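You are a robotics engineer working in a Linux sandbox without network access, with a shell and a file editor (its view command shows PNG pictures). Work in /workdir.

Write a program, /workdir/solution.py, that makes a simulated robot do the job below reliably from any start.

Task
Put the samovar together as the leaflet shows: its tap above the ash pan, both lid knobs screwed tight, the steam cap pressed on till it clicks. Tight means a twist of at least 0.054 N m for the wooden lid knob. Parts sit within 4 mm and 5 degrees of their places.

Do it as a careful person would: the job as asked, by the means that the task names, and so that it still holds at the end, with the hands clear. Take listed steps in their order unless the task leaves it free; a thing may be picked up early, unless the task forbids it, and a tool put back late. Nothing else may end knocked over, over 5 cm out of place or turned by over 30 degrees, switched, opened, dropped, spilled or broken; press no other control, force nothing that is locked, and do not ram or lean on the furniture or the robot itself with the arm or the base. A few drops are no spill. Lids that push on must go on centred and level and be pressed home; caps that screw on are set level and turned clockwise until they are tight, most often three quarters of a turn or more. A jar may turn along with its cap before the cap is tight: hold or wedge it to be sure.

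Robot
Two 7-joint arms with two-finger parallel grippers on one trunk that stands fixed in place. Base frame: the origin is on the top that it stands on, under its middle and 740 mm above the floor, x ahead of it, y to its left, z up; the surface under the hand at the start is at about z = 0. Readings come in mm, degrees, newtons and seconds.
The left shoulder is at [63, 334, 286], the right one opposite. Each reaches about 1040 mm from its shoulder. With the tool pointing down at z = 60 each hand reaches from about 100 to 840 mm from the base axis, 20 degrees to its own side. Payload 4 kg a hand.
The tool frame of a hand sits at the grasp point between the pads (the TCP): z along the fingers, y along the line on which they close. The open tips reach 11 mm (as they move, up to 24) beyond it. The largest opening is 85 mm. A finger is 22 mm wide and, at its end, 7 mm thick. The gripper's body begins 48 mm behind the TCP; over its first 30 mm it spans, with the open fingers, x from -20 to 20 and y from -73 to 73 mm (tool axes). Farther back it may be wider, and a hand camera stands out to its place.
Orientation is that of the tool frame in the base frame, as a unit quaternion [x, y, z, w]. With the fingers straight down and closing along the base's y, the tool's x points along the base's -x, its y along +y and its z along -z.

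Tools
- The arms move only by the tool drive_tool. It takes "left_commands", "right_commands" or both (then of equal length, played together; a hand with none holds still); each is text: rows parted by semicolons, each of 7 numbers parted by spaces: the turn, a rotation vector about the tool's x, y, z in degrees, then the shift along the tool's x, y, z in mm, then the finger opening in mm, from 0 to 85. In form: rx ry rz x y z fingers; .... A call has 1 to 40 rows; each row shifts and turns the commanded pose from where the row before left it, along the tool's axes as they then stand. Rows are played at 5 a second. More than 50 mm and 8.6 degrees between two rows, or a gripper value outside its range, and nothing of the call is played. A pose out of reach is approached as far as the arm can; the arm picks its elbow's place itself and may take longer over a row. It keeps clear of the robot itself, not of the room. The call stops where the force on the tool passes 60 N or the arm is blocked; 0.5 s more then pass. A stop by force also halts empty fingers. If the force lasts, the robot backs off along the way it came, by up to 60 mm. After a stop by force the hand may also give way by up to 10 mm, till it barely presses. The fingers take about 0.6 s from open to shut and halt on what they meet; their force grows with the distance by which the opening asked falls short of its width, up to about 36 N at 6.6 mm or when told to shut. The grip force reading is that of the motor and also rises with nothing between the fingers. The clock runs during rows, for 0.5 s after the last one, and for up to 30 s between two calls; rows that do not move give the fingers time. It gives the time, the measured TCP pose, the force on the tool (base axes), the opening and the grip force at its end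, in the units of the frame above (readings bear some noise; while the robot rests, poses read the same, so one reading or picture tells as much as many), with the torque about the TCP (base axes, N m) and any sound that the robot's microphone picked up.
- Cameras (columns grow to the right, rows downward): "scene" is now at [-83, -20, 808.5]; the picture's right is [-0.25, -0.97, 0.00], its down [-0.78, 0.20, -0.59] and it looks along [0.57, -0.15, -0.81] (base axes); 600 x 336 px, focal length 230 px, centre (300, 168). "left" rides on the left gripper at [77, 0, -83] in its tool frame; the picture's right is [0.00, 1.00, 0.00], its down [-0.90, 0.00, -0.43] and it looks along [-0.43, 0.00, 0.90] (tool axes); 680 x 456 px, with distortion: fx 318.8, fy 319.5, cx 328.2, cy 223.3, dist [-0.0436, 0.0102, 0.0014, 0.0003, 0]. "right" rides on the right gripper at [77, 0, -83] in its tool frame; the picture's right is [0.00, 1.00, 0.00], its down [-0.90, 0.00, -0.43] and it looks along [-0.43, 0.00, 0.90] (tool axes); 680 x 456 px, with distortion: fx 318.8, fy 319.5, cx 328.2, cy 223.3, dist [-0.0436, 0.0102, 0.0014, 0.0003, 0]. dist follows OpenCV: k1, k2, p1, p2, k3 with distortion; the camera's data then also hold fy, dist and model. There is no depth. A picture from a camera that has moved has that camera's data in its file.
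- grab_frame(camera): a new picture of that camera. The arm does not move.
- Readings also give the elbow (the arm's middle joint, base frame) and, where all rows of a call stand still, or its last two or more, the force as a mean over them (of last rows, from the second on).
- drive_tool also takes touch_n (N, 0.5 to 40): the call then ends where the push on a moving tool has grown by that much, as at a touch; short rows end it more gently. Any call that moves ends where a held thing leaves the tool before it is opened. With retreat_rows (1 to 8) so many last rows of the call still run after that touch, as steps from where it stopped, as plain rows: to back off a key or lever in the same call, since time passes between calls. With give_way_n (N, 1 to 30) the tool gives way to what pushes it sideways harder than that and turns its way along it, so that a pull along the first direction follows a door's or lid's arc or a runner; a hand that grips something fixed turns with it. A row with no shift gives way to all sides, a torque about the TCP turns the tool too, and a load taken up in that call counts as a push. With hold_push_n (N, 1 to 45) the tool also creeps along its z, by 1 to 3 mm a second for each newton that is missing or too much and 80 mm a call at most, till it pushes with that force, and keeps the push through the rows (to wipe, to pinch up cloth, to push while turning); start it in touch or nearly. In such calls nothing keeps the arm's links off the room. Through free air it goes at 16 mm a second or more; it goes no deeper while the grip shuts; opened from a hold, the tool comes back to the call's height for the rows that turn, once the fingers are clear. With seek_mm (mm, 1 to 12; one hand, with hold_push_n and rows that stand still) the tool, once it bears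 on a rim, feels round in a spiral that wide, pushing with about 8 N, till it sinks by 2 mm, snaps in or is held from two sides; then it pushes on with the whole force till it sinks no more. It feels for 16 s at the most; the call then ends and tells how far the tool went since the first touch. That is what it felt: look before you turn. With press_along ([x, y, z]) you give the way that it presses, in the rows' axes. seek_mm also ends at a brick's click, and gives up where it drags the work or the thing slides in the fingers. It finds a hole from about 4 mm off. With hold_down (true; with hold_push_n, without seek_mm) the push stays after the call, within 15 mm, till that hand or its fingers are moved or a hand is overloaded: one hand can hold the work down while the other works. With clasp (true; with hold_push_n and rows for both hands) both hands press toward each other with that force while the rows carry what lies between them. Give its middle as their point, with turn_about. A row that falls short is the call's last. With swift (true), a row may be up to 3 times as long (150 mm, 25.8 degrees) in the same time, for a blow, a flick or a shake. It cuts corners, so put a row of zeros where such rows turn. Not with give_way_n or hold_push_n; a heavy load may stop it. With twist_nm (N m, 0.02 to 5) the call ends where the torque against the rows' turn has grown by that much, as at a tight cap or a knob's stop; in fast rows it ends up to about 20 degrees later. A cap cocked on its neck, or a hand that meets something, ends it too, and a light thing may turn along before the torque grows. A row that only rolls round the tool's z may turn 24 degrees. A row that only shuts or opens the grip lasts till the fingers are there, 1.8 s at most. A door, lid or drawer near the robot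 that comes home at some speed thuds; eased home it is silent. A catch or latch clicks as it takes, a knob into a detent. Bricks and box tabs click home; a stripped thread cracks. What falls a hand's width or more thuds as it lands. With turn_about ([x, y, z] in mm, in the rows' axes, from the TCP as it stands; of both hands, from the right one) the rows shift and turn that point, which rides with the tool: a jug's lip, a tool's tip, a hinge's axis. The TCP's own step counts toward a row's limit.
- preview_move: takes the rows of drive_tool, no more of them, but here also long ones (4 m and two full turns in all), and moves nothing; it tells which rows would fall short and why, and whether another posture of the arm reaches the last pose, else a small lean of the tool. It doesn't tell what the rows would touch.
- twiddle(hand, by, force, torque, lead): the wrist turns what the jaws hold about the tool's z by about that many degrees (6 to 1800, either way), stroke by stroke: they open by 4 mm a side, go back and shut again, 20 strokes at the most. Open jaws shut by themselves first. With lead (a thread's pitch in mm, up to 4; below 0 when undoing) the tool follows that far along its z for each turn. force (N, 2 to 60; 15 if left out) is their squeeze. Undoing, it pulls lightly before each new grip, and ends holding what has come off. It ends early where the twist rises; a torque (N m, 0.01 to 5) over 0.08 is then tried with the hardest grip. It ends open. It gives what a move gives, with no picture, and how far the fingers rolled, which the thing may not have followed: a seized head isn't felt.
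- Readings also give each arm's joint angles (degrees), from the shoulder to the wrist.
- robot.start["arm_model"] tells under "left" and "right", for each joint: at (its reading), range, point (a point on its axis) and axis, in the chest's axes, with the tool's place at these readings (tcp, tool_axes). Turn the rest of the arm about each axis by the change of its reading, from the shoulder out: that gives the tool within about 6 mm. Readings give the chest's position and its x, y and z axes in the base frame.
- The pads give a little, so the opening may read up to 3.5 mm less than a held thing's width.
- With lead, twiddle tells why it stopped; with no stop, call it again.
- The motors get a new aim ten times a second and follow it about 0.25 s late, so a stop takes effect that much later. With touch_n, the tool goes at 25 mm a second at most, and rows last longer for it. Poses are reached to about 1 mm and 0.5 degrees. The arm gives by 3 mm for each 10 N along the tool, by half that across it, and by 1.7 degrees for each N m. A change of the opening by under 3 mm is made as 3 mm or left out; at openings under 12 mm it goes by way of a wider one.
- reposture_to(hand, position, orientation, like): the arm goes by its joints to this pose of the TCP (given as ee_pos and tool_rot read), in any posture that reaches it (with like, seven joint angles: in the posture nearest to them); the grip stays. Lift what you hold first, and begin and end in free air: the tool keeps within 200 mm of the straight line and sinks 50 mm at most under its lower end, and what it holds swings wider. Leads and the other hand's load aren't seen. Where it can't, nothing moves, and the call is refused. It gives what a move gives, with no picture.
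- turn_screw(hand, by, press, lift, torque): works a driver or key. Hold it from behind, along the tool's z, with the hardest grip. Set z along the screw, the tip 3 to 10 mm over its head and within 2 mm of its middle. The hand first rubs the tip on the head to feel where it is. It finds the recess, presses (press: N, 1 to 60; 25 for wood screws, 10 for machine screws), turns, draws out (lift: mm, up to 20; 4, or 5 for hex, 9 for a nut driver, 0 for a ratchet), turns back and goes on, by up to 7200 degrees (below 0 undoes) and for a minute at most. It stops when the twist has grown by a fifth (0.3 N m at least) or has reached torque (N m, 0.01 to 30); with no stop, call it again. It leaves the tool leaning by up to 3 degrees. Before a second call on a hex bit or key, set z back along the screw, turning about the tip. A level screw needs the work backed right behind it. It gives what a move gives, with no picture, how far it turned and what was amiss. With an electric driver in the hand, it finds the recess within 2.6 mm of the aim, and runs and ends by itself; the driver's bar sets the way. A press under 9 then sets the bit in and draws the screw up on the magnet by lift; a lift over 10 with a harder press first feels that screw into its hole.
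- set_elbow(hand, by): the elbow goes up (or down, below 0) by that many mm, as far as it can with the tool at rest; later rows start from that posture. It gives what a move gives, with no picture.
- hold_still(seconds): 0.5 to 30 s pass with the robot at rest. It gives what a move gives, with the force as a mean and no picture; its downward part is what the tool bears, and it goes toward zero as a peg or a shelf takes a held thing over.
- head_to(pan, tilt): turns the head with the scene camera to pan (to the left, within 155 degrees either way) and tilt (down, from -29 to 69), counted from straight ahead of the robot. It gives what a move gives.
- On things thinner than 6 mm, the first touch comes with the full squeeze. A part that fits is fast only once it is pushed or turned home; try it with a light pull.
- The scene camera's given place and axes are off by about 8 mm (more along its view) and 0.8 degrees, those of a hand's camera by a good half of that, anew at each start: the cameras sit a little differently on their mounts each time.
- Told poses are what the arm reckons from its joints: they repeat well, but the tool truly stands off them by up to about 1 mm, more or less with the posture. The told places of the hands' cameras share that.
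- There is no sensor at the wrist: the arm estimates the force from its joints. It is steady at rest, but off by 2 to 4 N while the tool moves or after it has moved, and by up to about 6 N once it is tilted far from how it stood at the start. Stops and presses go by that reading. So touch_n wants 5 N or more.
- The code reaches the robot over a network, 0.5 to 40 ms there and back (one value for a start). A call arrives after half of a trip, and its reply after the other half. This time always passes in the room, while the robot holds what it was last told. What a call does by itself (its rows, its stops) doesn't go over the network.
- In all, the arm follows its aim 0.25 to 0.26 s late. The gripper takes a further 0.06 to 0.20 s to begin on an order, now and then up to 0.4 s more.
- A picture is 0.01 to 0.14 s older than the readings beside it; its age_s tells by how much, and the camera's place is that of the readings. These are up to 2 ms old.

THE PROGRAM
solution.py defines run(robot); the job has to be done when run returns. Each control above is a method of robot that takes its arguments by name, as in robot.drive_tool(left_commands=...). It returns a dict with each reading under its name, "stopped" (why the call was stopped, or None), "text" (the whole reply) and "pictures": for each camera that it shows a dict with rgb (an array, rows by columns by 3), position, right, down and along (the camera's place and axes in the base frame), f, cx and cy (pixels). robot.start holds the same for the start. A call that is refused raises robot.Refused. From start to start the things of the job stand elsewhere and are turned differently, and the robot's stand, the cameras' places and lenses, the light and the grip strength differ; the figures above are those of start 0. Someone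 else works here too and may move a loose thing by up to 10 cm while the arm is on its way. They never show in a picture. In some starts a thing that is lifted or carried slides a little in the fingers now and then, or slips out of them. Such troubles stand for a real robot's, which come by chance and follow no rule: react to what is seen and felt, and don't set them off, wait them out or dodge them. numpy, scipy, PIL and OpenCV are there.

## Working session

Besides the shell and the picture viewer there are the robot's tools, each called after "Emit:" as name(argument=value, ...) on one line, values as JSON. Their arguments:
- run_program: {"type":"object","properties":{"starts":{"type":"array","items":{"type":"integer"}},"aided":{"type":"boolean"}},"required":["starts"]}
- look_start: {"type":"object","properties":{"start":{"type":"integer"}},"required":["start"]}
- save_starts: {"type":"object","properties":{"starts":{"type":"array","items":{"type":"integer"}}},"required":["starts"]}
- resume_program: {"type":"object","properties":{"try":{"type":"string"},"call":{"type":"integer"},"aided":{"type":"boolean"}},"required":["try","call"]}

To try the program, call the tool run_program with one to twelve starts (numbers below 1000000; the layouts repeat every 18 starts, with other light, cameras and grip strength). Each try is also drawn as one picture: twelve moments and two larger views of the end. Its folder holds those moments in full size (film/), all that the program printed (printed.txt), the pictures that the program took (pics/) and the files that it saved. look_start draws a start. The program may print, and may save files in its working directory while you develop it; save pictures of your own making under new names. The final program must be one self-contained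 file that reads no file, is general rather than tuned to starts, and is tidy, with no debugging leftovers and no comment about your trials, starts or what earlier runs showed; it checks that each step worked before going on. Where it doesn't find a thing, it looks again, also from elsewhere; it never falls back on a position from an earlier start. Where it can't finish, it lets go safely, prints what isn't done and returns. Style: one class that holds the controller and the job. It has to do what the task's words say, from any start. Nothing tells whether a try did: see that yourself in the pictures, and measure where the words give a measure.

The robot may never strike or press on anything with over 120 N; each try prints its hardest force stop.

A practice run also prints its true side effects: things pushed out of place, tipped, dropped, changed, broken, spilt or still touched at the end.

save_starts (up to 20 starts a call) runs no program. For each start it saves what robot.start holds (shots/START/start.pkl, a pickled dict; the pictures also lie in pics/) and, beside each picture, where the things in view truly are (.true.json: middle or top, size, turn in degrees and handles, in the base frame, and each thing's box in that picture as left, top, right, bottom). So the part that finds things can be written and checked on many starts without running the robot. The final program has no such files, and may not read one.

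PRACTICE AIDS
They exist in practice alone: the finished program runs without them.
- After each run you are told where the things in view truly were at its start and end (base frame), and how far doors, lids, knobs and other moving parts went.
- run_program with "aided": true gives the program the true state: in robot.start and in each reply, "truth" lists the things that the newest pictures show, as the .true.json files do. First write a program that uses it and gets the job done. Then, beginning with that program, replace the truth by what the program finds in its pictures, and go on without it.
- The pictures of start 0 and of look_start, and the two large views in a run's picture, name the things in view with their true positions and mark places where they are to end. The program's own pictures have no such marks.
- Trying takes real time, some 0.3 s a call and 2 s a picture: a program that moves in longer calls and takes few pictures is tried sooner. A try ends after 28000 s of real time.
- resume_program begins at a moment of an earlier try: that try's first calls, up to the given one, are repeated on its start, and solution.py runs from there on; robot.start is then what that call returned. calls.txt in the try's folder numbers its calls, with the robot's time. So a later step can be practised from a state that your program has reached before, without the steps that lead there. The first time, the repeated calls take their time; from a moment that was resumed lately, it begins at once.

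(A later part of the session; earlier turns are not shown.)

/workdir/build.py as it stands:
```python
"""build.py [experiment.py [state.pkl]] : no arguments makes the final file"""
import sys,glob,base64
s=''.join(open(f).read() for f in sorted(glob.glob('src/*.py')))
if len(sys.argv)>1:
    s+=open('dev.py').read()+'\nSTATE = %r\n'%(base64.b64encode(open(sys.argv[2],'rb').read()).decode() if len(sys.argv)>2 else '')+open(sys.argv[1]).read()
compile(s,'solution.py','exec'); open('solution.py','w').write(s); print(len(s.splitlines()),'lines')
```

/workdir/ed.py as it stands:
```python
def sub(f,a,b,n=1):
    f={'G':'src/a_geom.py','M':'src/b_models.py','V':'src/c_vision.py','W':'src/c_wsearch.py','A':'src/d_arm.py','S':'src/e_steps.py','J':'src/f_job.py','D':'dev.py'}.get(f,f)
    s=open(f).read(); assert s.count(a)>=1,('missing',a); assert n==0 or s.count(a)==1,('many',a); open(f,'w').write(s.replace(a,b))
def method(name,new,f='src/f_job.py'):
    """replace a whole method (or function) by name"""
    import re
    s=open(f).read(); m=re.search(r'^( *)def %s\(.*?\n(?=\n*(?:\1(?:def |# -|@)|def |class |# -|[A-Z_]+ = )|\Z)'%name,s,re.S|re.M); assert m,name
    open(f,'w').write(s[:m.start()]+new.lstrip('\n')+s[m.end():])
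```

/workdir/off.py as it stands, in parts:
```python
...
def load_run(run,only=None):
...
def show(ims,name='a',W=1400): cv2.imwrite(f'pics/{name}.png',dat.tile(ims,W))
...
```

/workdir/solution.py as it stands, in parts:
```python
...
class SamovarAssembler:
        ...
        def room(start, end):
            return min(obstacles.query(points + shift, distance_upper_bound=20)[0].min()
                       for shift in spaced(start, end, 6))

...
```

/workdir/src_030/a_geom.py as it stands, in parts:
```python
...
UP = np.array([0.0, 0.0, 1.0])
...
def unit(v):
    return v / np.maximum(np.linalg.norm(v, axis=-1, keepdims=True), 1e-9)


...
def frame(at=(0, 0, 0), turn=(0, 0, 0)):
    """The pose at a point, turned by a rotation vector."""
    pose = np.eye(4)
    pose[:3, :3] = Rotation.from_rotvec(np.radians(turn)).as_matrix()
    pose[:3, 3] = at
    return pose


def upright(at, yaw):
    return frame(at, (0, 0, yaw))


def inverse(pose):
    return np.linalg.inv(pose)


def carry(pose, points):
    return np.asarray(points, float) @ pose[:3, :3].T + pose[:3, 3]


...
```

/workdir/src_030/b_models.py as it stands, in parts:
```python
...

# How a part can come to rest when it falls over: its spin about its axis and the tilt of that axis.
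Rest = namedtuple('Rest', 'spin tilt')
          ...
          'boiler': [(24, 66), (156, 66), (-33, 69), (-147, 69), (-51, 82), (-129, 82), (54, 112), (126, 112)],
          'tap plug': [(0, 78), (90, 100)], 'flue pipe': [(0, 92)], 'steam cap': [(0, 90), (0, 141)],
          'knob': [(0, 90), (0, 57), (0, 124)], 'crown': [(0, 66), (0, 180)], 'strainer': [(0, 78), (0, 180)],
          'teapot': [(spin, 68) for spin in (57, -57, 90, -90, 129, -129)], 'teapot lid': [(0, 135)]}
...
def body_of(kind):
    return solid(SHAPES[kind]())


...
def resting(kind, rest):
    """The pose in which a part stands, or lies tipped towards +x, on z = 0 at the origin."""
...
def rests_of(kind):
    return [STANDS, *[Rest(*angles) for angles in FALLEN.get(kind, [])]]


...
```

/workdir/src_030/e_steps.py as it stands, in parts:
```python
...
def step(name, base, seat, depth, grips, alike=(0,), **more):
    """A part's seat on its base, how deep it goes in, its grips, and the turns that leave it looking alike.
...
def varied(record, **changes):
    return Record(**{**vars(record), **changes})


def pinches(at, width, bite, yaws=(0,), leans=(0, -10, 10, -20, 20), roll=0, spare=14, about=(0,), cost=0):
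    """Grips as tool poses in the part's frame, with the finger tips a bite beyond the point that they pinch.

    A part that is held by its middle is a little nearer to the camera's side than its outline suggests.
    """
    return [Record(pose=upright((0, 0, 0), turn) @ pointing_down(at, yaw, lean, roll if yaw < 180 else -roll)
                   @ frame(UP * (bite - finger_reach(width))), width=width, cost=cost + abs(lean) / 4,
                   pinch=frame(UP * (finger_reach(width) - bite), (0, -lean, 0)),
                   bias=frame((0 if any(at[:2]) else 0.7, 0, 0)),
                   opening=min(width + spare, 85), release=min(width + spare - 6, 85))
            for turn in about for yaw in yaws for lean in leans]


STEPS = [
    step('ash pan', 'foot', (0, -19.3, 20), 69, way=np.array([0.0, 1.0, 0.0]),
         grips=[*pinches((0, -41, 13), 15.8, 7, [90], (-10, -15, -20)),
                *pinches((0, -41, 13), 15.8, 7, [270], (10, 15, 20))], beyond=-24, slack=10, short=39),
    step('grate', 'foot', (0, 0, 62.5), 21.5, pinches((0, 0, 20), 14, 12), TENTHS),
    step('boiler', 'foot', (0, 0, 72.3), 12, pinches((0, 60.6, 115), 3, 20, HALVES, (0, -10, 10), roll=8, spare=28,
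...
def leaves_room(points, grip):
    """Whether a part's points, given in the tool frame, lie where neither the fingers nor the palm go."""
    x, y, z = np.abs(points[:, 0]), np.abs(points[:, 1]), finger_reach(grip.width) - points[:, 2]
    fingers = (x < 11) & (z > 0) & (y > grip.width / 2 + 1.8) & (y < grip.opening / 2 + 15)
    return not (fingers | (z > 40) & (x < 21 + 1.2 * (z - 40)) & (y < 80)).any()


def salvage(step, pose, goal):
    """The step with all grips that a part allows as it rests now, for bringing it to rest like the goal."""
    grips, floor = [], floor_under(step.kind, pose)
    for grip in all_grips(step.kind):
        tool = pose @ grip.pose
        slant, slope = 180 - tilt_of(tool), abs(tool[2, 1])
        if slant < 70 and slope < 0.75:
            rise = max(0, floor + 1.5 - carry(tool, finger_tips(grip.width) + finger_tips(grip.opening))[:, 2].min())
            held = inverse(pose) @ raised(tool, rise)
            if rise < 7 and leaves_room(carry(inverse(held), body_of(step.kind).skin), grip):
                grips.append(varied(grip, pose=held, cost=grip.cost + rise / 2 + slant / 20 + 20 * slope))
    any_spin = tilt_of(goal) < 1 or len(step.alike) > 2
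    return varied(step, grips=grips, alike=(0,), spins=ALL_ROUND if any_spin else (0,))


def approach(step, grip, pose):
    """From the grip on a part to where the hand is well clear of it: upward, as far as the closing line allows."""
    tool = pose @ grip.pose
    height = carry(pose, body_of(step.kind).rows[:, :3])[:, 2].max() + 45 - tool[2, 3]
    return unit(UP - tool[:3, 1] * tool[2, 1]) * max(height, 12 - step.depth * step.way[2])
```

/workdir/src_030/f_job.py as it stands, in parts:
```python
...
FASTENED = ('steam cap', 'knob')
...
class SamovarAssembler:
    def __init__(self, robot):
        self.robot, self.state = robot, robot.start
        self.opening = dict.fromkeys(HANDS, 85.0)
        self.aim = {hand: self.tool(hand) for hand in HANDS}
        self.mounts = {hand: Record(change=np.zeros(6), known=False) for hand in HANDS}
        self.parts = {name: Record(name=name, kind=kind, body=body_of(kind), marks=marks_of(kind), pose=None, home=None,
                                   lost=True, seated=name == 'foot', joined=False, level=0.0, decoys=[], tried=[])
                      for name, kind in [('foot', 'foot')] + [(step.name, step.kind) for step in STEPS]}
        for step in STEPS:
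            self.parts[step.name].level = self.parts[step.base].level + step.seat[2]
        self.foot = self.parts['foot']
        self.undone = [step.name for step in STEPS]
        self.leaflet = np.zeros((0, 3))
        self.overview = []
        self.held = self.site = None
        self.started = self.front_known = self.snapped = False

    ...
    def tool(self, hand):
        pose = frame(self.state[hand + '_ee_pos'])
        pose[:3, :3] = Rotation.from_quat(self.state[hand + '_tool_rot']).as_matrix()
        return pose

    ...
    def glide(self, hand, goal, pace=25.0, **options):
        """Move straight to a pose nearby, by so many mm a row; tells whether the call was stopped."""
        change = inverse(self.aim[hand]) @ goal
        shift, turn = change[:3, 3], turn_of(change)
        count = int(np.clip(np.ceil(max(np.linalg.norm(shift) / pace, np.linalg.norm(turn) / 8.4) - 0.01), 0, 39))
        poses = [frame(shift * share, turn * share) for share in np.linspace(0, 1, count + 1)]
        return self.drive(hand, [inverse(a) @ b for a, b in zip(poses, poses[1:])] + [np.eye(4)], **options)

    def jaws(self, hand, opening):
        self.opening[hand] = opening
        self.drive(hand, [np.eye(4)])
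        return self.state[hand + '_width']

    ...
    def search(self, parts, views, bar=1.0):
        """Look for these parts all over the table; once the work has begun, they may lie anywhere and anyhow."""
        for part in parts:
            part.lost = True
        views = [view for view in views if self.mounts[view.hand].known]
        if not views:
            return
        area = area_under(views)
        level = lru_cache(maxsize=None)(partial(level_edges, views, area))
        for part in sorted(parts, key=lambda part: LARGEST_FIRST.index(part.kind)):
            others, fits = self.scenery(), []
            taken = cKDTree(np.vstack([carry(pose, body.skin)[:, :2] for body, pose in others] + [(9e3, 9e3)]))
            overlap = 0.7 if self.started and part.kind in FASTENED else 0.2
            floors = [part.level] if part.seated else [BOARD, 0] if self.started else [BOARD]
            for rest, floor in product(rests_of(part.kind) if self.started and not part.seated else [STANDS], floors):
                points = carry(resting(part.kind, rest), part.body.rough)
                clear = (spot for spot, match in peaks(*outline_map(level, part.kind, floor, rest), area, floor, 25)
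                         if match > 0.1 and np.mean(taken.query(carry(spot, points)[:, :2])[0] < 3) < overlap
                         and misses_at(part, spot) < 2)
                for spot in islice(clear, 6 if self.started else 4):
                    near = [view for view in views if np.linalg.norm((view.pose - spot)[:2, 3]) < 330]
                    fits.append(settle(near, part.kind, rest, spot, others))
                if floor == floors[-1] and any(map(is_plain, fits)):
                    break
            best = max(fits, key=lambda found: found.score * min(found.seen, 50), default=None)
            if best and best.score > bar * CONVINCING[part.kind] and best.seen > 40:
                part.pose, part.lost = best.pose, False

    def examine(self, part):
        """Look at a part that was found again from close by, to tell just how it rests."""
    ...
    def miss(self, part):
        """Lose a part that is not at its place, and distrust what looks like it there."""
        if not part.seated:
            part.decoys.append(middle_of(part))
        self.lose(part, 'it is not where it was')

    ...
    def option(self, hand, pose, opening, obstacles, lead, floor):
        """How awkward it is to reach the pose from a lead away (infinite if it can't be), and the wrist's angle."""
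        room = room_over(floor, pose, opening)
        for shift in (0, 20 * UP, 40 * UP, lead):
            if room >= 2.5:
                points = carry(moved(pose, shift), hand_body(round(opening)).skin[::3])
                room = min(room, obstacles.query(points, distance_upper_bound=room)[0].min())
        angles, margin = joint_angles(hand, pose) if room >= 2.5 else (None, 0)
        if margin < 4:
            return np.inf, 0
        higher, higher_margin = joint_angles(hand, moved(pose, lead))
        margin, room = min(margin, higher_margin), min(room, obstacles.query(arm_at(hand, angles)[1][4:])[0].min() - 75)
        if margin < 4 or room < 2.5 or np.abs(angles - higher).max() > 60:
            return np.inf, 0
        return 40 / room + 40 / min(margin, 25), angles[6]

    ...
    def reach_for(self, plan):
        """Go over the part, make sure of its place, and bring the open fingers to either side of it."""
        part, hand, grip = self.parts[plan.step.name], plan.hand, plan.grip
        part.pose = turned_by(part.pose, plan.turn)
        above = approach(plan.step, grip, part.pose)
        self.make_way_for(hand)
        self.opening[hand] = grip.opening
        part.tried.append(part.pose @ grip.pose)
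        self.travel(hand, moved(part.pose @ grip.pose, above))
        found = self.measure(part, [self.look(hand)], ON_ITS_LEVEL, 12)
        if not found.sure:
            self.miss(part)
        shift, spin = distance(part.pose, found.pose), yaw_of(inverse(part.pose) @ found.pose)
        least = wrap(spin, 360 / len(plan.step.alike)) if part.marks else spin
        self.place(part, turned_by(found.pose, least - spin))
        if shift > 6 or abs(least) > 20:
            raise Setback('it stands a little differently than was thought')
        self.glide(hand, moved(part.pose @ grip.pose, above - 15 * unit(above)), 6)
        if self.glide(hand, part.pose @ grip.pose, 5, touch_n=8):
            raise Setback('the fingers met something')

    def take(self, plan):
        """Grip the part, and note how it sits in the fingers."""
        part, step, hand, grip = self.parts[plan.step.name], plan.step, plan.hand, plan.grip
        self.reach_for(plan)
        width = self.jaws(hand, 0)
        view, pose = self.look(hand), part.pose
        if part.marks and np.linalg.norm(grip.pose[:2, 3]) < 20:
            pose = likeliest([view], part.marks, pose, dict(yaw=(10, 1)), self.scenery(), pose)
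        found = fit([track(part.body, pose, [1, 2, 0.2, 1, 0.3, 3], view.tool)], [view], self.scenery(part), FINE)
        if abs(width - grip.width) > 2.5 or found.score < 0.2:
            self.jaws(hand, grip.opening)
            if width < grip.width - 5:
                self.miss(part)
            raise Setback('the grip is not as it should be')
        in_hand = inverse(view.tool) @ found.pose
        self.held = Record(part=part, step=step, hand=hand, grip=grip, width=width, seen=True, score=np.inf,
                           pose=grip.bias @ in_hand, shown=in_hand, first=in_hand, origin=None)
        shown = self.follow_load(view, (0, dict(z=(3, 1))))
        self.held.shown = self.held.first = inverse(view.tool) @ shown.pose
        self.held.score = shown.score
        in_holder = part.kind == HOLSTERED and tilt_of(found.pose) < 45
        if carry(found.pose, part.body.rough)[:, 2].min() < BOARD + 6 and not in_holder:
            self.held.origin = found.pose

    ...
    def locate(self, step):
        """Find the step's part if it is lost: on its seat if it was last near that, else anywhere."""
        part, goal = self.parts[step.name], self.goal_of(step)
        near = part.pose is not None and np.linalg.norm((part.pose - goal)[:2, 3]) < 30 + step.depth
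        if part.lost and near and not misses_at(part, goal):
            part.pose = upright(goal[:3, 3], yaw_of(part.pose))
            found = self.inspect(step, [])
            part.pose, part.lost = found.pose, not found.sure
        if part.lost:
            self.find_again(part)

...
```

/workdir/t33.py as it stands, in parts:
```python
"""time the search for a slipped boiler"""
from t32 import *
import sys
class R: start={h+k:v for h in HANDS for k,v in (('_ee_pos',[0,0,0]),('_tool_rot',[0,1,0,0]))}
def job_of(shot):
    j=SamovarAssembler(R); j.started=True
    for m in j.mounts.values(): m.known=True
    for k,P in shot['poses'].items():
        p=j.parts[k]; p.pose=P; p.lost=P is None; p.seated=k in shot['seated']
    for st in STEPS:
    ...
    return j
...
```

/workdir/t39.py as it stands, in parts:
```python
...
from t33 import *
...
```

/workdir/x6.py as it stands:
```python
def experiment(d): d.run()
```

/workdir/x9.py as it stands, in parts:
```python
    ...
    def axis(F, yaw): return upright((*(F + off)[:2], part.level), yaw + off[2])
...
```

```bash
cd /workdir; cat > /tmp/e1.py <<'E'
from ed import *
sub('J','''        if abs(width - grip.width) > 2.5 or found.score < 0.2:
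            self.jaws(hand, grip.opening)
            if width < grip.width - 5:
                self.miss(part)
            raise''','''        if not max(grip.width - 4.5, grip.width / 2) < width < grip.width + 2.5 or found.score < 0.2 < found.seen / 50:
            self.jaws(hand, grip.opening)
            part.fumbles += 1
            if width < grip.width - 6:
                self.miss(part)
            raise''')
sub('J','''        if not max(grip.width - 4.5, grip.width / 2) < width < grip.width + 2.5 or found.score < 0.2 < found.seen / 50:
''','''        as_wide = max(grip.width - 4.5, grip.width / 2) < width < grip.width + 2.5
        if not as_wide or found.score < 0.2 and found.seen > 10:
''')
sub('J','''        if self.glide(hand, part.pose @ grip.pose, 5, touch_n=8):
            raise''','''        if self.glide(hand, part.pose @ grip.pose, 5, touch_n=8):
            part.fumbles += 1
            raise''')
sub('J','''lost=True, seated=name == 'foot', joined=False, level=0.0, decoys=[], tried=[])''','''lost=True, seated=name == 'foot', joined=False, level=0.0, decoys=[], tried=[],
                                   fumbles=0)''')
sub('J','''        """Find the step's part if it is lost: on its seat if it was last near that, else anywhere."""''','''        """Find the step's part if it is lost or eludes the fingers: on its seat if it was near that, else anywhere."""''')
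sub('J','''        if part.lost and near and not''','''        if part.fumbles > 1 and not near and not part.lost:
            part.fumbles = 0
            self.examine(part)
        if part.lost and near and not''')
sub('J','for shift in (0, 20 * UP, 40 * UP, lead):','for shift in (0, 20 * UP, 40 * UP, lead / 2, lead):')
sub('S','''bias=frame((0 if any(at[:2]) else 0.7, 0, 0)),''','''bias=frame((0 if any(at[:2]) else 0.7, 0, 0)), lengthwise=False,''')
sub('S','''            if rise < 7 and leaves_room(carry(inverse(held), body_of(step.kind).skin), grip):
                grips.append(varied(grip, pose=held, cost=grip.cost + rise / 2 + slant / 20 + 20 * slope))
''','''            points, up = carry(inverse(held), body_of(step.kind).skin), unit(tool[2, :3] * [1, 0, 1])
            if rise < 7 and leaves_room(points, grip):
                lengthwise = not all(leaves_room(points - up * far, grip) for far in (8, 16, 26, 38))
                grips.append(varied(grip, pose=held, lengthwise=lengthwise,
                                    cost=grip.cost + rise / 2 + slant / 20 + 20 * slope))
''')
sub('S','''    """From the grip on a part to where the hand is well clear of it: upward, as far as the closing line allows."""''','''    """From the grip on a part to where the hand is well clear of it: upward, or along the fingers if need be."""''')
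sub('S','''    return unit(UP - tool[:3, 1] * tool[2, 1]) * max(height, 12 - step.depth * step.way[2])''','''    way = -tool[:3, 2] if grip.lengthwise else unit(UP - tool[:3, 1] * tool[2, 1])
    return way * max(height, 12 - step.depth * step.way[2])''')
sub('M','''# How a part can come to rest when it falls over: its spin about its axis and the tilt of that axis.''','''# How a part can come to rest when it falls over or leans on another: its spin about its axis and that axis's tilt.''')
sub('M','''(0, 90), (0, 141)],
''','''(0, 90), (0, 141)], 'lid': [(0, 13), (0, 28)],
''')
E
PYTHONPATH=. python /tmp/e1.py; grep -n "FALLEN = " -A6 src/b_models.py; python build.py x6.py; cat t34.py; time python t34.py 030_start231 lid 275 283
```

```text
92:FALLEN = {'ash pan': [(-90, 90), (-3, 90), (183, 90), (-90, 177)], 'grate': [(0, 144)],
93-          'boiler': [(24, 66), (156, 66), (-33, 69), (-147, 69), (-51, 82), (-129, 82), (54, 112), (126, 112)],
94-          'tap plug': [(0, 78), (90, 100)], 'flue pipe': [(0, 92)], 'steam cap': [(0, 90), (0, 141)], 'lid': [(0, 13), (0, 28)],
95-          'knob': [(0, 90), (0, 57), (0, 124)], 'crown': [(0, 66), (0, 180)], 'strainer': [(0, 78), (0, 180)],
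96-          'teapot': [(spin, 68) for spin in (57, -57, 90, -90, 129, -129)], 'teapot lid': [(0, 135)]}
97-# Tilts from which a part, when let go, tips on to its base or its side by itself.
98-TIPPING = {'grate': (40, 60), 'teapot lid': (40, 60), 'crown': (85,)}
2204 lines
"""t34.py RUN part FROM TO [E1 E2]: offline search (views FROM..TO) and examine (views E1 E2)"""
from t33 import *
run,name=sys.argv[1:3]; a,b=map(int,sys.argv[3:5]); shots=pickle.load(open(f'runs/{run}/shots.pkl','rb')); ns=[s['n'] for s in shots if a<=s['n']<=b]
V=list(load_run(run,ns).values())
for v in V: v.free=free_pixels(v)
j=job_of(V[-1].s); p=j.parts[name]; t=time.time(); j.search([p],V)
print(len(V),'views %.0fs'%(time.time()-t),'lost',p.lost)
ts=[u for s in shots if s['n']<=b for u in s['truth'] if TRUE.get(u['name'])==p.kind][-2:]; print([(u['centre'],u['tilt']) for u in ts])
if not p.lost:
    f=fit([track(p.body,p.pose,ON_ITS_LEVEL)],V,j.scenery(p),FINE); print(carry(p.pose,(p.body.rows[:,:3].min(0)+p.body.rows[:,:3].max(0))/2),'%.0f %.2f/%d'%(tilt_of(p.pose),f.score,f.seen))
    E=list(load_run(run,[int(x) for x in sys.argv[5:]]).values()) or V[:2]
    j.make_way_for=lambda h:0; j.look_from=lambda *a:E; t=time.time(); f=j.examine(p)
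    print('examine %.0fs'%(time.time()-t),carry(p.pose,(p.body.rows[:,:3].min(0)+p.body.rows[:,:3].max(0))/2),'%.0f %.2f/%d'%(tilt_of(p.pose),f.score,f.seen))
    show([overlay(v,[(p.body,p.pose)],0,300,20) for v in E])
4 views 7s lost True
[([537.0, -46.0, 44.0], 29), ([537.0, -46.0, 44.0], 29)]
real	0m8.600s
user	0m8.744s
sys	0m0.285s
```

```bash
cd /workdir; python t39.py 030_start231 lid 275 283;  python - <<'E'
from off import *
V=load_run('030_start231',[277,279,281,283])
show([cv2.resize(v.rgb[...,::-1].copy(),None,fx=.5,fy=.5,interpolation=cv2.INTER_AREA) for v in V.values()])
E
```

```text
lost True [([537.0, -46.0, 44.0], 29)]
(0, array([542., -43.,   8.]), 0) 0.36/856
(0, array([542., -43.,   0.]), 0) 0.33/846
(0, array([530., -57.,   8.]), 0) 0.21/1004
(13, array([528., -57.,   0.]), 51) 0.20/1007
(13, array([528., -57.,   8.]), 51) 0.20/1048
(0, array([530., -57.,   0.]), 0) 0.20/970
```

View /workdir/pics/a.png

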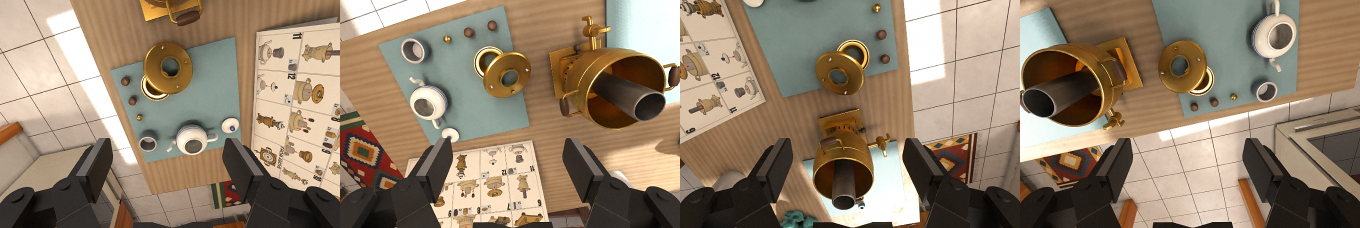

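```bash
cd /workdir; cat > /tmp/e1.py <<'E'
from ed import *
sub('J',"overlap = 0.7 if self.started and part.kind in FASTENED else 0.2","overlap = 0.7 if self.started and part.kind in (*FASTENED, 'lid') else 0.2")
sub('M',''' 'lid': [(0, 13), (0, 28)],
''','''
''')
sub('M',"""'teapot lid': [(0, 135)]}""","""'teapot lid': [(0, 135)],
          'lid': [(0, 13), (0, 28)]}""")
E
PYTHONPATH=. python /tmp/e1.py; python build.py x6.py; python t39.py 030_start231 lid 275 283; python t34.py 030_start231 lid 275 283
```

```text
2205 lines
lost False [([537.0, -46.0, 44.0], 29)]
(28, array([538., -45.,   8.]), -144) 0.66/1122
(28, array([538., -45.,   0.]), -144) 0.60/1104
(13, array([540., -43.,   0.]), -129) 0.42/946
(13, array([540., -43.,   8.]), -150) 0.38/1070
(0, array([542., -43.,   8.]), 0) 0.36/856
(0, array([542., -43.,   0.]), 0) 0.33/846
4 views 6s lost False
[([537.0, -46.0, 44.0], 29), ([537.0, -46.0, 44.0], 29)]
[537.02 -46.12  43.8 ] 28 0.66/1117
examine 4s [537.19 -46.03  43.8 ] 28 0.66/563
```

```bash
cd /workdir; cat > tmp1.py <<'E'
from off import *
st=[s for s in STEPS if s.name=='lid'][0]
for rest in rests_of('lid'):
    P=upright((500,0,8),30)@resting('lid',rest); g=salvage(st,P,upright((450,0,8),0)).grips
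    print(rest,len(g),sum(x.lengthwise for x in g),sorted(round(x.cost,1) for x in g)[:4])
for k in ('boiler','knob','teapot lid','crown','flue pipe','teapot','grate','tap plug','ash pan','strainer','steam cap'):
    st=[s for s in STEPS if s.kind==k][0]; out=[]
    for rest in rests_of(k):
        P=upright((500,0,8),30)@resting(k,rest); g=salvage(st,P,upright((450,0,8),0)).grips; out.append('%d:%d/%d'%(rest.tilt,sum(x.lengthwise for x in g),len(g)))
    print(k,*out)
E
python tmp1.py | head -3; PYTHONPATH=. python -c "
from ed import *
sub('S',\"'lid': [(16, 49.6)]\",\"'lid': [(19.5, 49.6)]\")"; python build.py x6.py; python tmp1.py
```

```text
Rest(spin=0, tilt=0) 0 0 []
Rest(spin=0, tilt=13) 0 0 []
Rest(spin=0, tilt=28) 0 0 []
2205 lines
Rest(spin=0, tilt=0) 8 0 [np.float64(0.0), np.float64(0.0), np.float64(0.0), np.float64(0.0)]
Rest(spin=0, tilt=13) 8 0 [np.float64(2.9), np.float64(2.9), np.float64(2.9), np.float64(2.9)]
Rest(spin=0, tilt=28) 8 0 [np.float64(6.1), np.float64(6.1), np.float64(6.1), np.float64(6.1)]
boiler 0:0/120 66:40/42 66:40/42 69:38/38 69:32/38 82:24/24 82:24/24 112:0/0 112:0/0
knob 0:0/108 90:0/27 57:0/34 124:0/18
teapot lid 0:0/120 135:0/46
crown 0:0/88 66:0/24 180:0/72
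flue pipe 0:0/114 92:0/90
teapot 0:0/24 68:0/0 68:0/0 68:0/0 68:0/0 68:0/16 68:0/16
grate 0:0/120 144:2/48
tap plug 0:12/102 78:0/34 100:0/28
ash pan 0:0/26 90:6/42 90:0/8 90:0/10 177:0/26
strainer 0:0/108 78:0/66 180:0/144
steam cap 0:0/108 90:0/27 141:0/28
```

```bash
cd /workdir; (python fake.py 0 quiet > /tmp/f0.txt 2>&1 &  python fake.py 5 quiet > /tmp/f5.txt 2>&1 & wait); tail -n 3 /tmp/f0.txt /tmp/f5.txt | cut -c1-200; cat src/a_geom.py src/d_arm.py; nproc
```

```text
==> /tmp/f0.txt <==
The samovar is assembled.
0 sim 866 {'drive': 358, 'roll': 82, 'reposture': 188, 'twiddle': 238} cpu 19

==> /tmp/f5.txt <==
   nudge 8.1
The samovar is assembled.
5 sim 891 {'drive': 363, 'roll': 92, 'reposture': 198, 'twiddle': 238} cpu 18
"""Assemble the samovar: find each part by its 3-D edge model, carry it, seat it, check it."""
import re
from collections import namedtuple
from contextlib import suppress
from functools import lru_cache, partial
from itertools import accumulate, combinations, islice, product
from types import SimpleNamespace as Record

import cv2
import numpy as np
from scipy.ndimage import binary_erosion
from scipy.spatial import cKDTree
from scipy.spatial.transform import Rotation

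UP = np.array([0.0, 0.0, 1.0])


# ---------------------------------------------------------------- poses (4 x 4, mm and degrees)

def unit(v):
    return v / np.maximum(np.linalg.norm(v, axis=-1, keepdims=True), 1e-9)


def wrap(angle, period=360):
    return (angle + period / 2) % period - period / 2


def frame(at=(0, 0, 0), turn=(0, 0, 0)):
    """The pose at a point, turned by a rotation vector."""
    pose = np.eye(4)
    pose[:3, :3] = Rotation.from_rotvec(np.radians(turn)).as_matrix()
    pose[:3, 3] = at
    return pose


def upright(at, yaw):
    return frame(at, (0, 0, yaw))


def inverse(pose):
    return np.linalg.inv(pose)


def carry(pose, points):
    return np.asarray(points, float) @ pose[:3, :3].T + pose[:3, 3]


def turn_of(pose):
    return Rotation.from_matrix(pose[:3, :3]).as_rotvec(degrees=True)


def yaw_of(pose):
    return np.degrees(np.arctan2(pose[1, 0] - pose[0, 1], pose[0, 0] + pose[1, 1]))


def tilt_of(pose):
    return np.degrees(np.arccos(np.clip(pose[2, 2], -1, 1)))


def moved(pose, shift=(0, 0, 0), turn=(0, 0, 0)):
    """The pose shifted along, and turned in place about, the axes of the outer frame."""
    out = frame(turn=turn) @ pose
    out[:3, 3] = pose[:3, 3] + shift
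    return out


def raised(pose, height):
    return moved(pose, UP * height)


def turned_by(pose, yaw):
    """The pose turned about its own z."""
    return pose @ upright((0, 0, 0), yaw)


def distance(a, b):
    return np.linalg.norm((a - b)[:3, 3])


def bearing(start, end):
    return np.degrees(np.arctan2(end[1] - start[1], end[0] - start[0]))


def aimed(at, axis):
    """A pose at a point whose z runs along the axis."""
    axis = unit(np.asarray(axis, float))
    hinge = np.cross(UP, axis)
    angle = np.degrees(np.arctan2(np.linalg.norm(hinge), axis[2]))
    return frame(at, unit(hinge + [1e-7, 0, 0]) * angle)


# ---------------------------------------------------------------- shapes
# A shape lists samples of its edges (point, tangent, the normals of the two faces that meet there,
# and how plainly the edge shows when it is no outline) and can tell which points lie inside it.

def spaced(a, b, step=2.0):
    count = max(1, int(round(np.linalg.norm(b - a) / step)))
    return a + (b - a) * ((np.arange(count) + 0.5) / count)[:, None]


def edge_rows(points, tangent, first, second, crease):
    rows = np.empty((len(points), 13))
    rows[:, 0:3], rows[:, 3:6], rows[:, 6:9], rows[:, 9:12], rows[:, 12] = points, tangent, first, second, crease
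    return rows


def area_test(outline):
    """A test for points lying within a plane outline."""
    low = outline.min(0) - 1
    size = ((outline.max(0) + 1 - low) * 4).astype(int)
    mask = np.zeros(size[::-1] + 1, np.uint8)
    cv2.fillPoly(mask, [np.round((outline - low) * 4).astype(np.int32)], 1)
    return lambda u, v: mask[np.clip(np.round((v - low[1]) * 4), 0, size[1]).astype(int),
                             np.clip(np.round((u - low[0]) * 4), 0, size[0]).astype(int)] > 0


def placed(rows, inside, pose):
    rows = rows.copy()
    rows[:, :12] = (rows[:, :12].reshape(-1, 3) @ pose[:3, :3].T).reshape(-1, 12)
    rows[:, :3] += pose[:3, 3]
    back = inverse(pose)
    return Record(rows=rows, inside=lambda points: inside(carry(back, points)))


def lathe(profile, at=(0, 0, 0), axis=UP, crease=0.3):
    """A turned shape; the profile is a closed line of (radius, height), up the outside and down the inside."""
    profile = np.array(profile, float)
    following = np.roll(profile, -1, axis=0)
    ways = unit(following - profile)
    count = 8 * int(np.clip(profile[:, 0].max() / 3, 3, 16))
    angles = np.arange(count) * 2 * np.pi / count

    def around(radial, height, offset=0.0):
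        return np.c_[radial * np.cos(angles + offset), radial * np.sin(angles + offset), np.full(count, height)]

    rows, half = [], np.pi / count
    for start, end, way, before in zip(profile, following, ways, np.roll(ways, 1, axis=0)):
        normal, earlier = (way[1], -way[0]), (before[1], -before[0])
        if start[0] > 0:
            rows.append(edge_rows(around(*start), around(1, 0, np.pi / 2), around(*earlier), around(*normal),
                                  crease * (way @ before < 0.8)))
        if abs(way[1]) > 0.2 and start[0] + end[0] > 0:
            rows += [edge_rows(around(*point), around(*way), around(*normal, -half), around(*normal, half), 0)
                     for point in spaced(start, end)]
    within = area_test(profile)
    return placed(np.vstack(rows), lambda p: within(np.hypot(p[:, 0], p[:, 1]), p[:, 2]), aimed(at, axis))


def prism(outline, low, high, pose=np.eye(4), crease=0.3):
    """An anticlockwise outline in x and y, drawn out from one height to another."""
    outline = np.array(outline, float)
    corners = np.c_[outline, np.zeros(len(outline))]
    following = np.roll(corners, -1, axis=0)
    normals = np.cross(unit(following - corners), UP)
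    rows = []
    for start, end, normal, earlier in zip(corners, following, normals, np.roll(normals, 1, axis=0)):
        rows.append(edge_rows(spaced(start + UP * low, start + UP * high), UP, earlier, normal, crease))
        for height, face in ((low, -UP), (high, UP)):
            rows.append(edge_rows(spaced(start, end) + UP * height, unit(end - start), normal, face, crease))
    within = area_test(outline)
    return placed(np.vstack(rows), lambda p: within(p[:, 0], p[:, 1]) & (p[:, 2] >= low) & (p[:, 2] <= high), pose)


def block(xs, ys, zs, crease=0.3):
    (left, right), (front, back) = sorted(xs), sorted(ys)
    return prism([(left, front), (right, front), (right, back), (left, back)], *zs, crease=crease)


def marking(outline, pose):
    """A figure drawn on a level face, which lies at the given pose."""
    corners = np.c_[outline, np.full(len(outline), 0.2)]
    rows = [edge_rows(spaced(a, b), unit(b - a), UP, UP, 0.9) for a, b in zip(corners, np.roll(corners, -1, axis=0))]
    return placed(np.vstack(rows), lambda points: np.zeros(len(points), bool), pose)


def rod(*knots):
    """A bent round bar through knots of (x, y, z, radius)."""
    knots, pieces = np.array(knots, float), []
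    for a, b in zip(knots, knots[1:]):
        length = np.linalg.norm(b[:3] - a[:3])
        piece = lathe([(0, 0), (a[3], 0), (b[3], length), (0, length)], a[:3], b[:3] - a[:3], crease=0)
        piece.rows = piece.rows[np.abs(piece.rows[:, 3:6] @ unit(b[:3] - a[:3])) > 0.5]
        pieces.append(piece)
    return pieces


def thinned(points, spacing):
    cells = (points // spacing).astype(int) @ [1, 1000, 1000000]
    return points[np.unique(cells, return_index=True)[1]]


def solid(shapes):
    """Shapes joined into one body, with a grid of the millimetre cubes that it fills and points on its skin."""
    rows = np.vstack([shape.rows for shape in shapes])
    owner = np.repeat(np.arange(len(shapes)), [len(shape.rows) for shape in shapes])
    beside = 0.7 * (rows[:, 6:9] - rows[:, 9:12])
    seam = np.any([(owner != number) & (shape.inside(rows[:, :3] + beside) | shape.inside(rows[:, :3] - beside))
                   for number, shape in enumerate(shapes)], axis=0)
    low = np.floor(rows[:, :3].min(0)) - 2
    filled = np.zeros((rows[:, :3].max(0) - low + 4).astype(int), bool)
    for shape in shapes:
        a = np.maximum((shape.rows[:, :3].min(0) - low - 1).astype(int), 1)
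        b = np.minimum((shape.rows[:, :3].max(0) - low + 2).astype(int), np.array(filled.shape) - 1)
        for level in range(a[2], b[2]):
            cells = np.mgrid[a[0]:b[0], a[1]:b[1], level:level + 1].reshape(3, -1).T
            filled[a[0]:b[0], a[1]:b[1], level] |= shape.inside(cells + low + 0.5).reshape((b - a)[:2])
    skin = np.argwhere(filled & ~binary_erosion(filled)) + low + 0.5
    return Record(rows=rows, seam=seam, low=low, filled=filled, skin=thinned(skin, 3), rough=thinned(skin, 12))


def blocked(body, pose, points, eye):
    """Which of the points the body hides from the eye."""
    back = inverse(pose)
    start = carry(back, points) - body.low
    way = unit(carry(back, eye) - body.low - start) + 1e-9
    size = np.array(body.filled.shape)
    a, b = -start / way, (size - start) / way
    enter = np.maximum(np.minimum(a, b).max(1), 0)
    leave = np.minimum(np.maximum(a, b).min(1), np.linalg.norm(points - eye, axis=1) - 25)
    hidden = leave > enter
    if hidden.any():
        steps = np.arange(0, (leave - enter)[hidden].max(), 1.0)
        along = np.minimum(enter[hidden, None] + steps, leave[hidden, None]).astype(np.float32)
        cells = [np.clip(start[hidden, i, None] + along * way[hidden, i, None], 0, size[i] - 1).astype(np.int16)
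                 for i in range(3)]
        hidden[hidden] = body.filled[tuple(cells)].any(1)
    return hidden


# ---------------------------------------------------------------- the arms

HANDS = ('right', 'left')
SHOULDER = {'left': np.array([60, 330, 285.8]), 'right': np.array([60, -330, 285.8])}
SENSE = {'left': np.array([-1, 1, 1, 1, 1, 1, 1]), 'right': np.array([1, 1, -1, 1, -1, 1, -1])}
LOWEST = np.array([-175, -126, -175, 2, -175, 12, -175])
HIGHEST = np.array([175, 126, 175, 145, 175, 117, 175])
UPPER_ARM, FOREARM, WRIST_TO_TCP = 420.8, 314.4, 309.5
CAMERA = np.array([77.0, 0.0, -83.0])
POSTS = np.vstack([lathe([(0, 0), (radius, 0), (radius, top), (0, top)], (x, y, 0)).rows[::12, :3] for x, y, radius, top
                   in ((0, 0, 45, 130), (-110, 0, 30, 800), (60, 330, 55, 220), (60, -330, 55, 220))])


def pointing_down(at, yaw, lean=0.0, roll=0.0):
    """A tool pose with the fingers down, leant about their closing line and rolled across it."""
    return upright(at, yaw) @ frame(turn=(roll, 0, 0)) @ frame(turn=(0, 180 + lean, 0))


def heading_of(pose):
    """The yaw of a tool that points down."""
    return np.degrees(np.arctan2(-pose[0, 1], pose[1, 1]))


def joint_angles(hand, pose):
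    """The angles that reach the pose with the elbow high, and their least distance from a limit."""
    shoulder, wrist = SHOULDER[hand], carry(pose, -WRIST_TO_TCP * UP)
    span = np.linalg.norm(wrist - shoulder)
    if not 200 < span < UPPER_ARM + FOREARM - 4:
        return None, -1.0
    line = (wrist - shoulder) / span
    along = (UPPER_ARM ** 2 - FOREARM ** 2 + span ** 2) / (2 * span)
    upward, swing = unit(UP - line * line[2]), np.radians(np.arange(-40, 41, 5))[:, None]
    outward = np.cos(swing) * upward + np.sin(swing) * np.cross(line, upward)
    upper = unit(along * line + np.sqrt(UPPER_ARM ** 2 - along ** 2) * outward)
    back = upper[:, :2] @ line[:2] < 0
    first = np.c_[np.arctan2(upper[:, 1], upper[:, 0]) + np.pi * back, np.arccos(upper[:, 2]) * (1 - 2 * back)]
    turn = Rotation.from_euler('ZY', first)
    lower = turn.inv().apply(unit(wrist - shoulder - UPPER_ARM * upper))
    second = np.c_[np.arctan2(lower[:, 1], lower[:, 0]), np.arccos(lower[:, 2])]
    rest = (turn * Rotation.from_euler('ZY', second)).inv().as_matrix() @ (pose[:3, :3] * [-1, -1, 1])
    third = np.c_[np.arctan2(rest[:, 1, 2], rest[:, 0, 2]), np.arccos(np.clip(rest[:, 2, 2], -1, 1)),
                  np.arctan2(rest[:, 2, 1], -rest[:, 2, 0])]
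    angles = wrap(np.degrees(np.c_[first, second, third]) * SENSE[hand])
    margins = np.minimum(angles - LOWEST, HIGHEST - angles).min(1)
    best = np.argmax(np.minimum(margins, 15) - np.degrees(np.abs(swing[:, 0])) / 10)
    return angles[best], margins[best]


def arm_at(hand, angles):
    """The tool's pose at these angles, and points along the middle of the arm's links."""
    angles = np.asarray(angles, float) * SENSE[hand]
    pose, joints = frame(SHOULDER[hand]), [SHOULDER[hand]]
    for turns, length in zip(np.split(angles, [2, 4]), (UPPER_ARM, FOREARM, WRIST_TO_TCP)):
        pose[:3, :3] = pose[:3, :3] @ Rotation.from_euler('ZYZ'[:len(turns)], turns, degrees=True).as_matrix()
        pose[:3, 3] += pose[:3, 2] * length
        joints.append(pose[:3, 3].copy())
    joints[-1] = carry(pose, -170 * UP)
    return pose @ upright((0, 0, 0), 180), np.vstack([spaced(a, b, 40) for a, b in zip(joints, joints[1:])])


def room_over(floor, pose, opening):
    """How much room the hand's body has over a floor, up to 15 mm; none if its fingers point up or reach into it."""
    if tilt_of(pose) < 105 or carry(pose, finger_tips(opening))[:, 2].min() < floor + 0.5:
        return 0
    skin = hand_body(round(opening)).skin[::3]
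    return min(15, (skin @ pose[2, :3])[skin[:, 2] < -40].min() + pose[2, 3] - floor - 4)


def looking_at(point, distance, yaw, lean):
    """The tool pose that shows the point in the open part of the hand camera's picture."""
    pose = pointing_down((0, 0, 0), yaw, lean)
    sight = np.array([-np.sin(np.radians(17.5)), 0, np.cos(np.radians(17.5))])
    return moved(pose, point - carry(pose, CAMERA + distance * sight))


def higher_postures(hand, angles):
    """The posture and ever higher ones: straight up while that is in reach, then drawn back at the shoulder."""
    postures = [np.array(angles)]
    for _ in range(8):
        higher, margin = joint_angles(hand, raised(arm_at(hand, postures[-1])[0], 60))
        if margin < 3 or np.abs(higher - postures[-1]).max() > 45:
            higher = np.clip(postures[-1] + [0, -7, 0, 0, 0, 7, 0], LOWEST + 2, HIGHEST - 2)
        postures.append(higher)
    return [tuple(posture.tolist()) for posture in postures]


def postures_between(start, end):
    return np.linspace(start, end, int(np.abs(np.subtract(start, end)) @ [4, 4, 3, 3, 2, 2, 1] / 6) + 2)


def wrist_first_or_last(start, end):
    """Stops between two postures that leave a long turn of the last joint to a quicker move of its own."""
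    change = np.subtract(end, start)
    spare = np.sign(change[6]) * (abs(change[6]) - np.abs(change[:6]).max())
    if spare * np.sign(change[6]) < 30:
        return [[]]
    return [[(*start[:6], start[6] + spare)], [(*end[:6], end[6] - spare)], []]
2
```

```bash
cd /workdir; python build.py; cat > lint.py <<'E'
import ast,re,collections
s=open('solution.py').read(); t=ast.parse(s)
for i,l in enumerate(s.splitlines(),1):
    if len(l)>120: print(i,len(l),l.strip()[:130])
names=collections.Counter(re.findall(r'\w+',s))
for n in ast.walk(t):
    if isinstance(n,(ast.FunctionDef,ast.ClassDef)) and names[n.name]<2: print('unused',n.name)
    if isinstance(n,ast.Name) and isinstance(n.ctx,ast.Store) and names[n.id]<2 and n.id!='_': print('unused',n.id)
    if isinstance(n,ast.alias) and names[n.asname or n.name]<2: print('unused',n.name)
    if isinstance(n,ast.keyword) and n.arg and names[n.arg]<2: print('once',n.arg)
print(re.findall(r'open\(|truth|pickle',s))
E
python lint.py
```

```text
2084 lines
1121 121 """The nearest pose on the same level from which the hand and its load can go straight up with that much room."""
unused __init__
once borderMode
once balanced_tree
once keepdims
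once full_matrices
once orientation
once torque
once dtype
[]
```

```bash
cd /workdir; PYTHONPATH=. python -c "
from ed import *
sub('J','The nearest pose on the same level from which the hand and its load can go straight up with that much room.','The nearest pose on this level from which the hand and its load can go straight up with that much room.')"; python build.py; python lint.py | head -2; cp -r src src_031; cp solution.py final_031.py
```

```text
2084 lines
unused __init__
once borderMode
```

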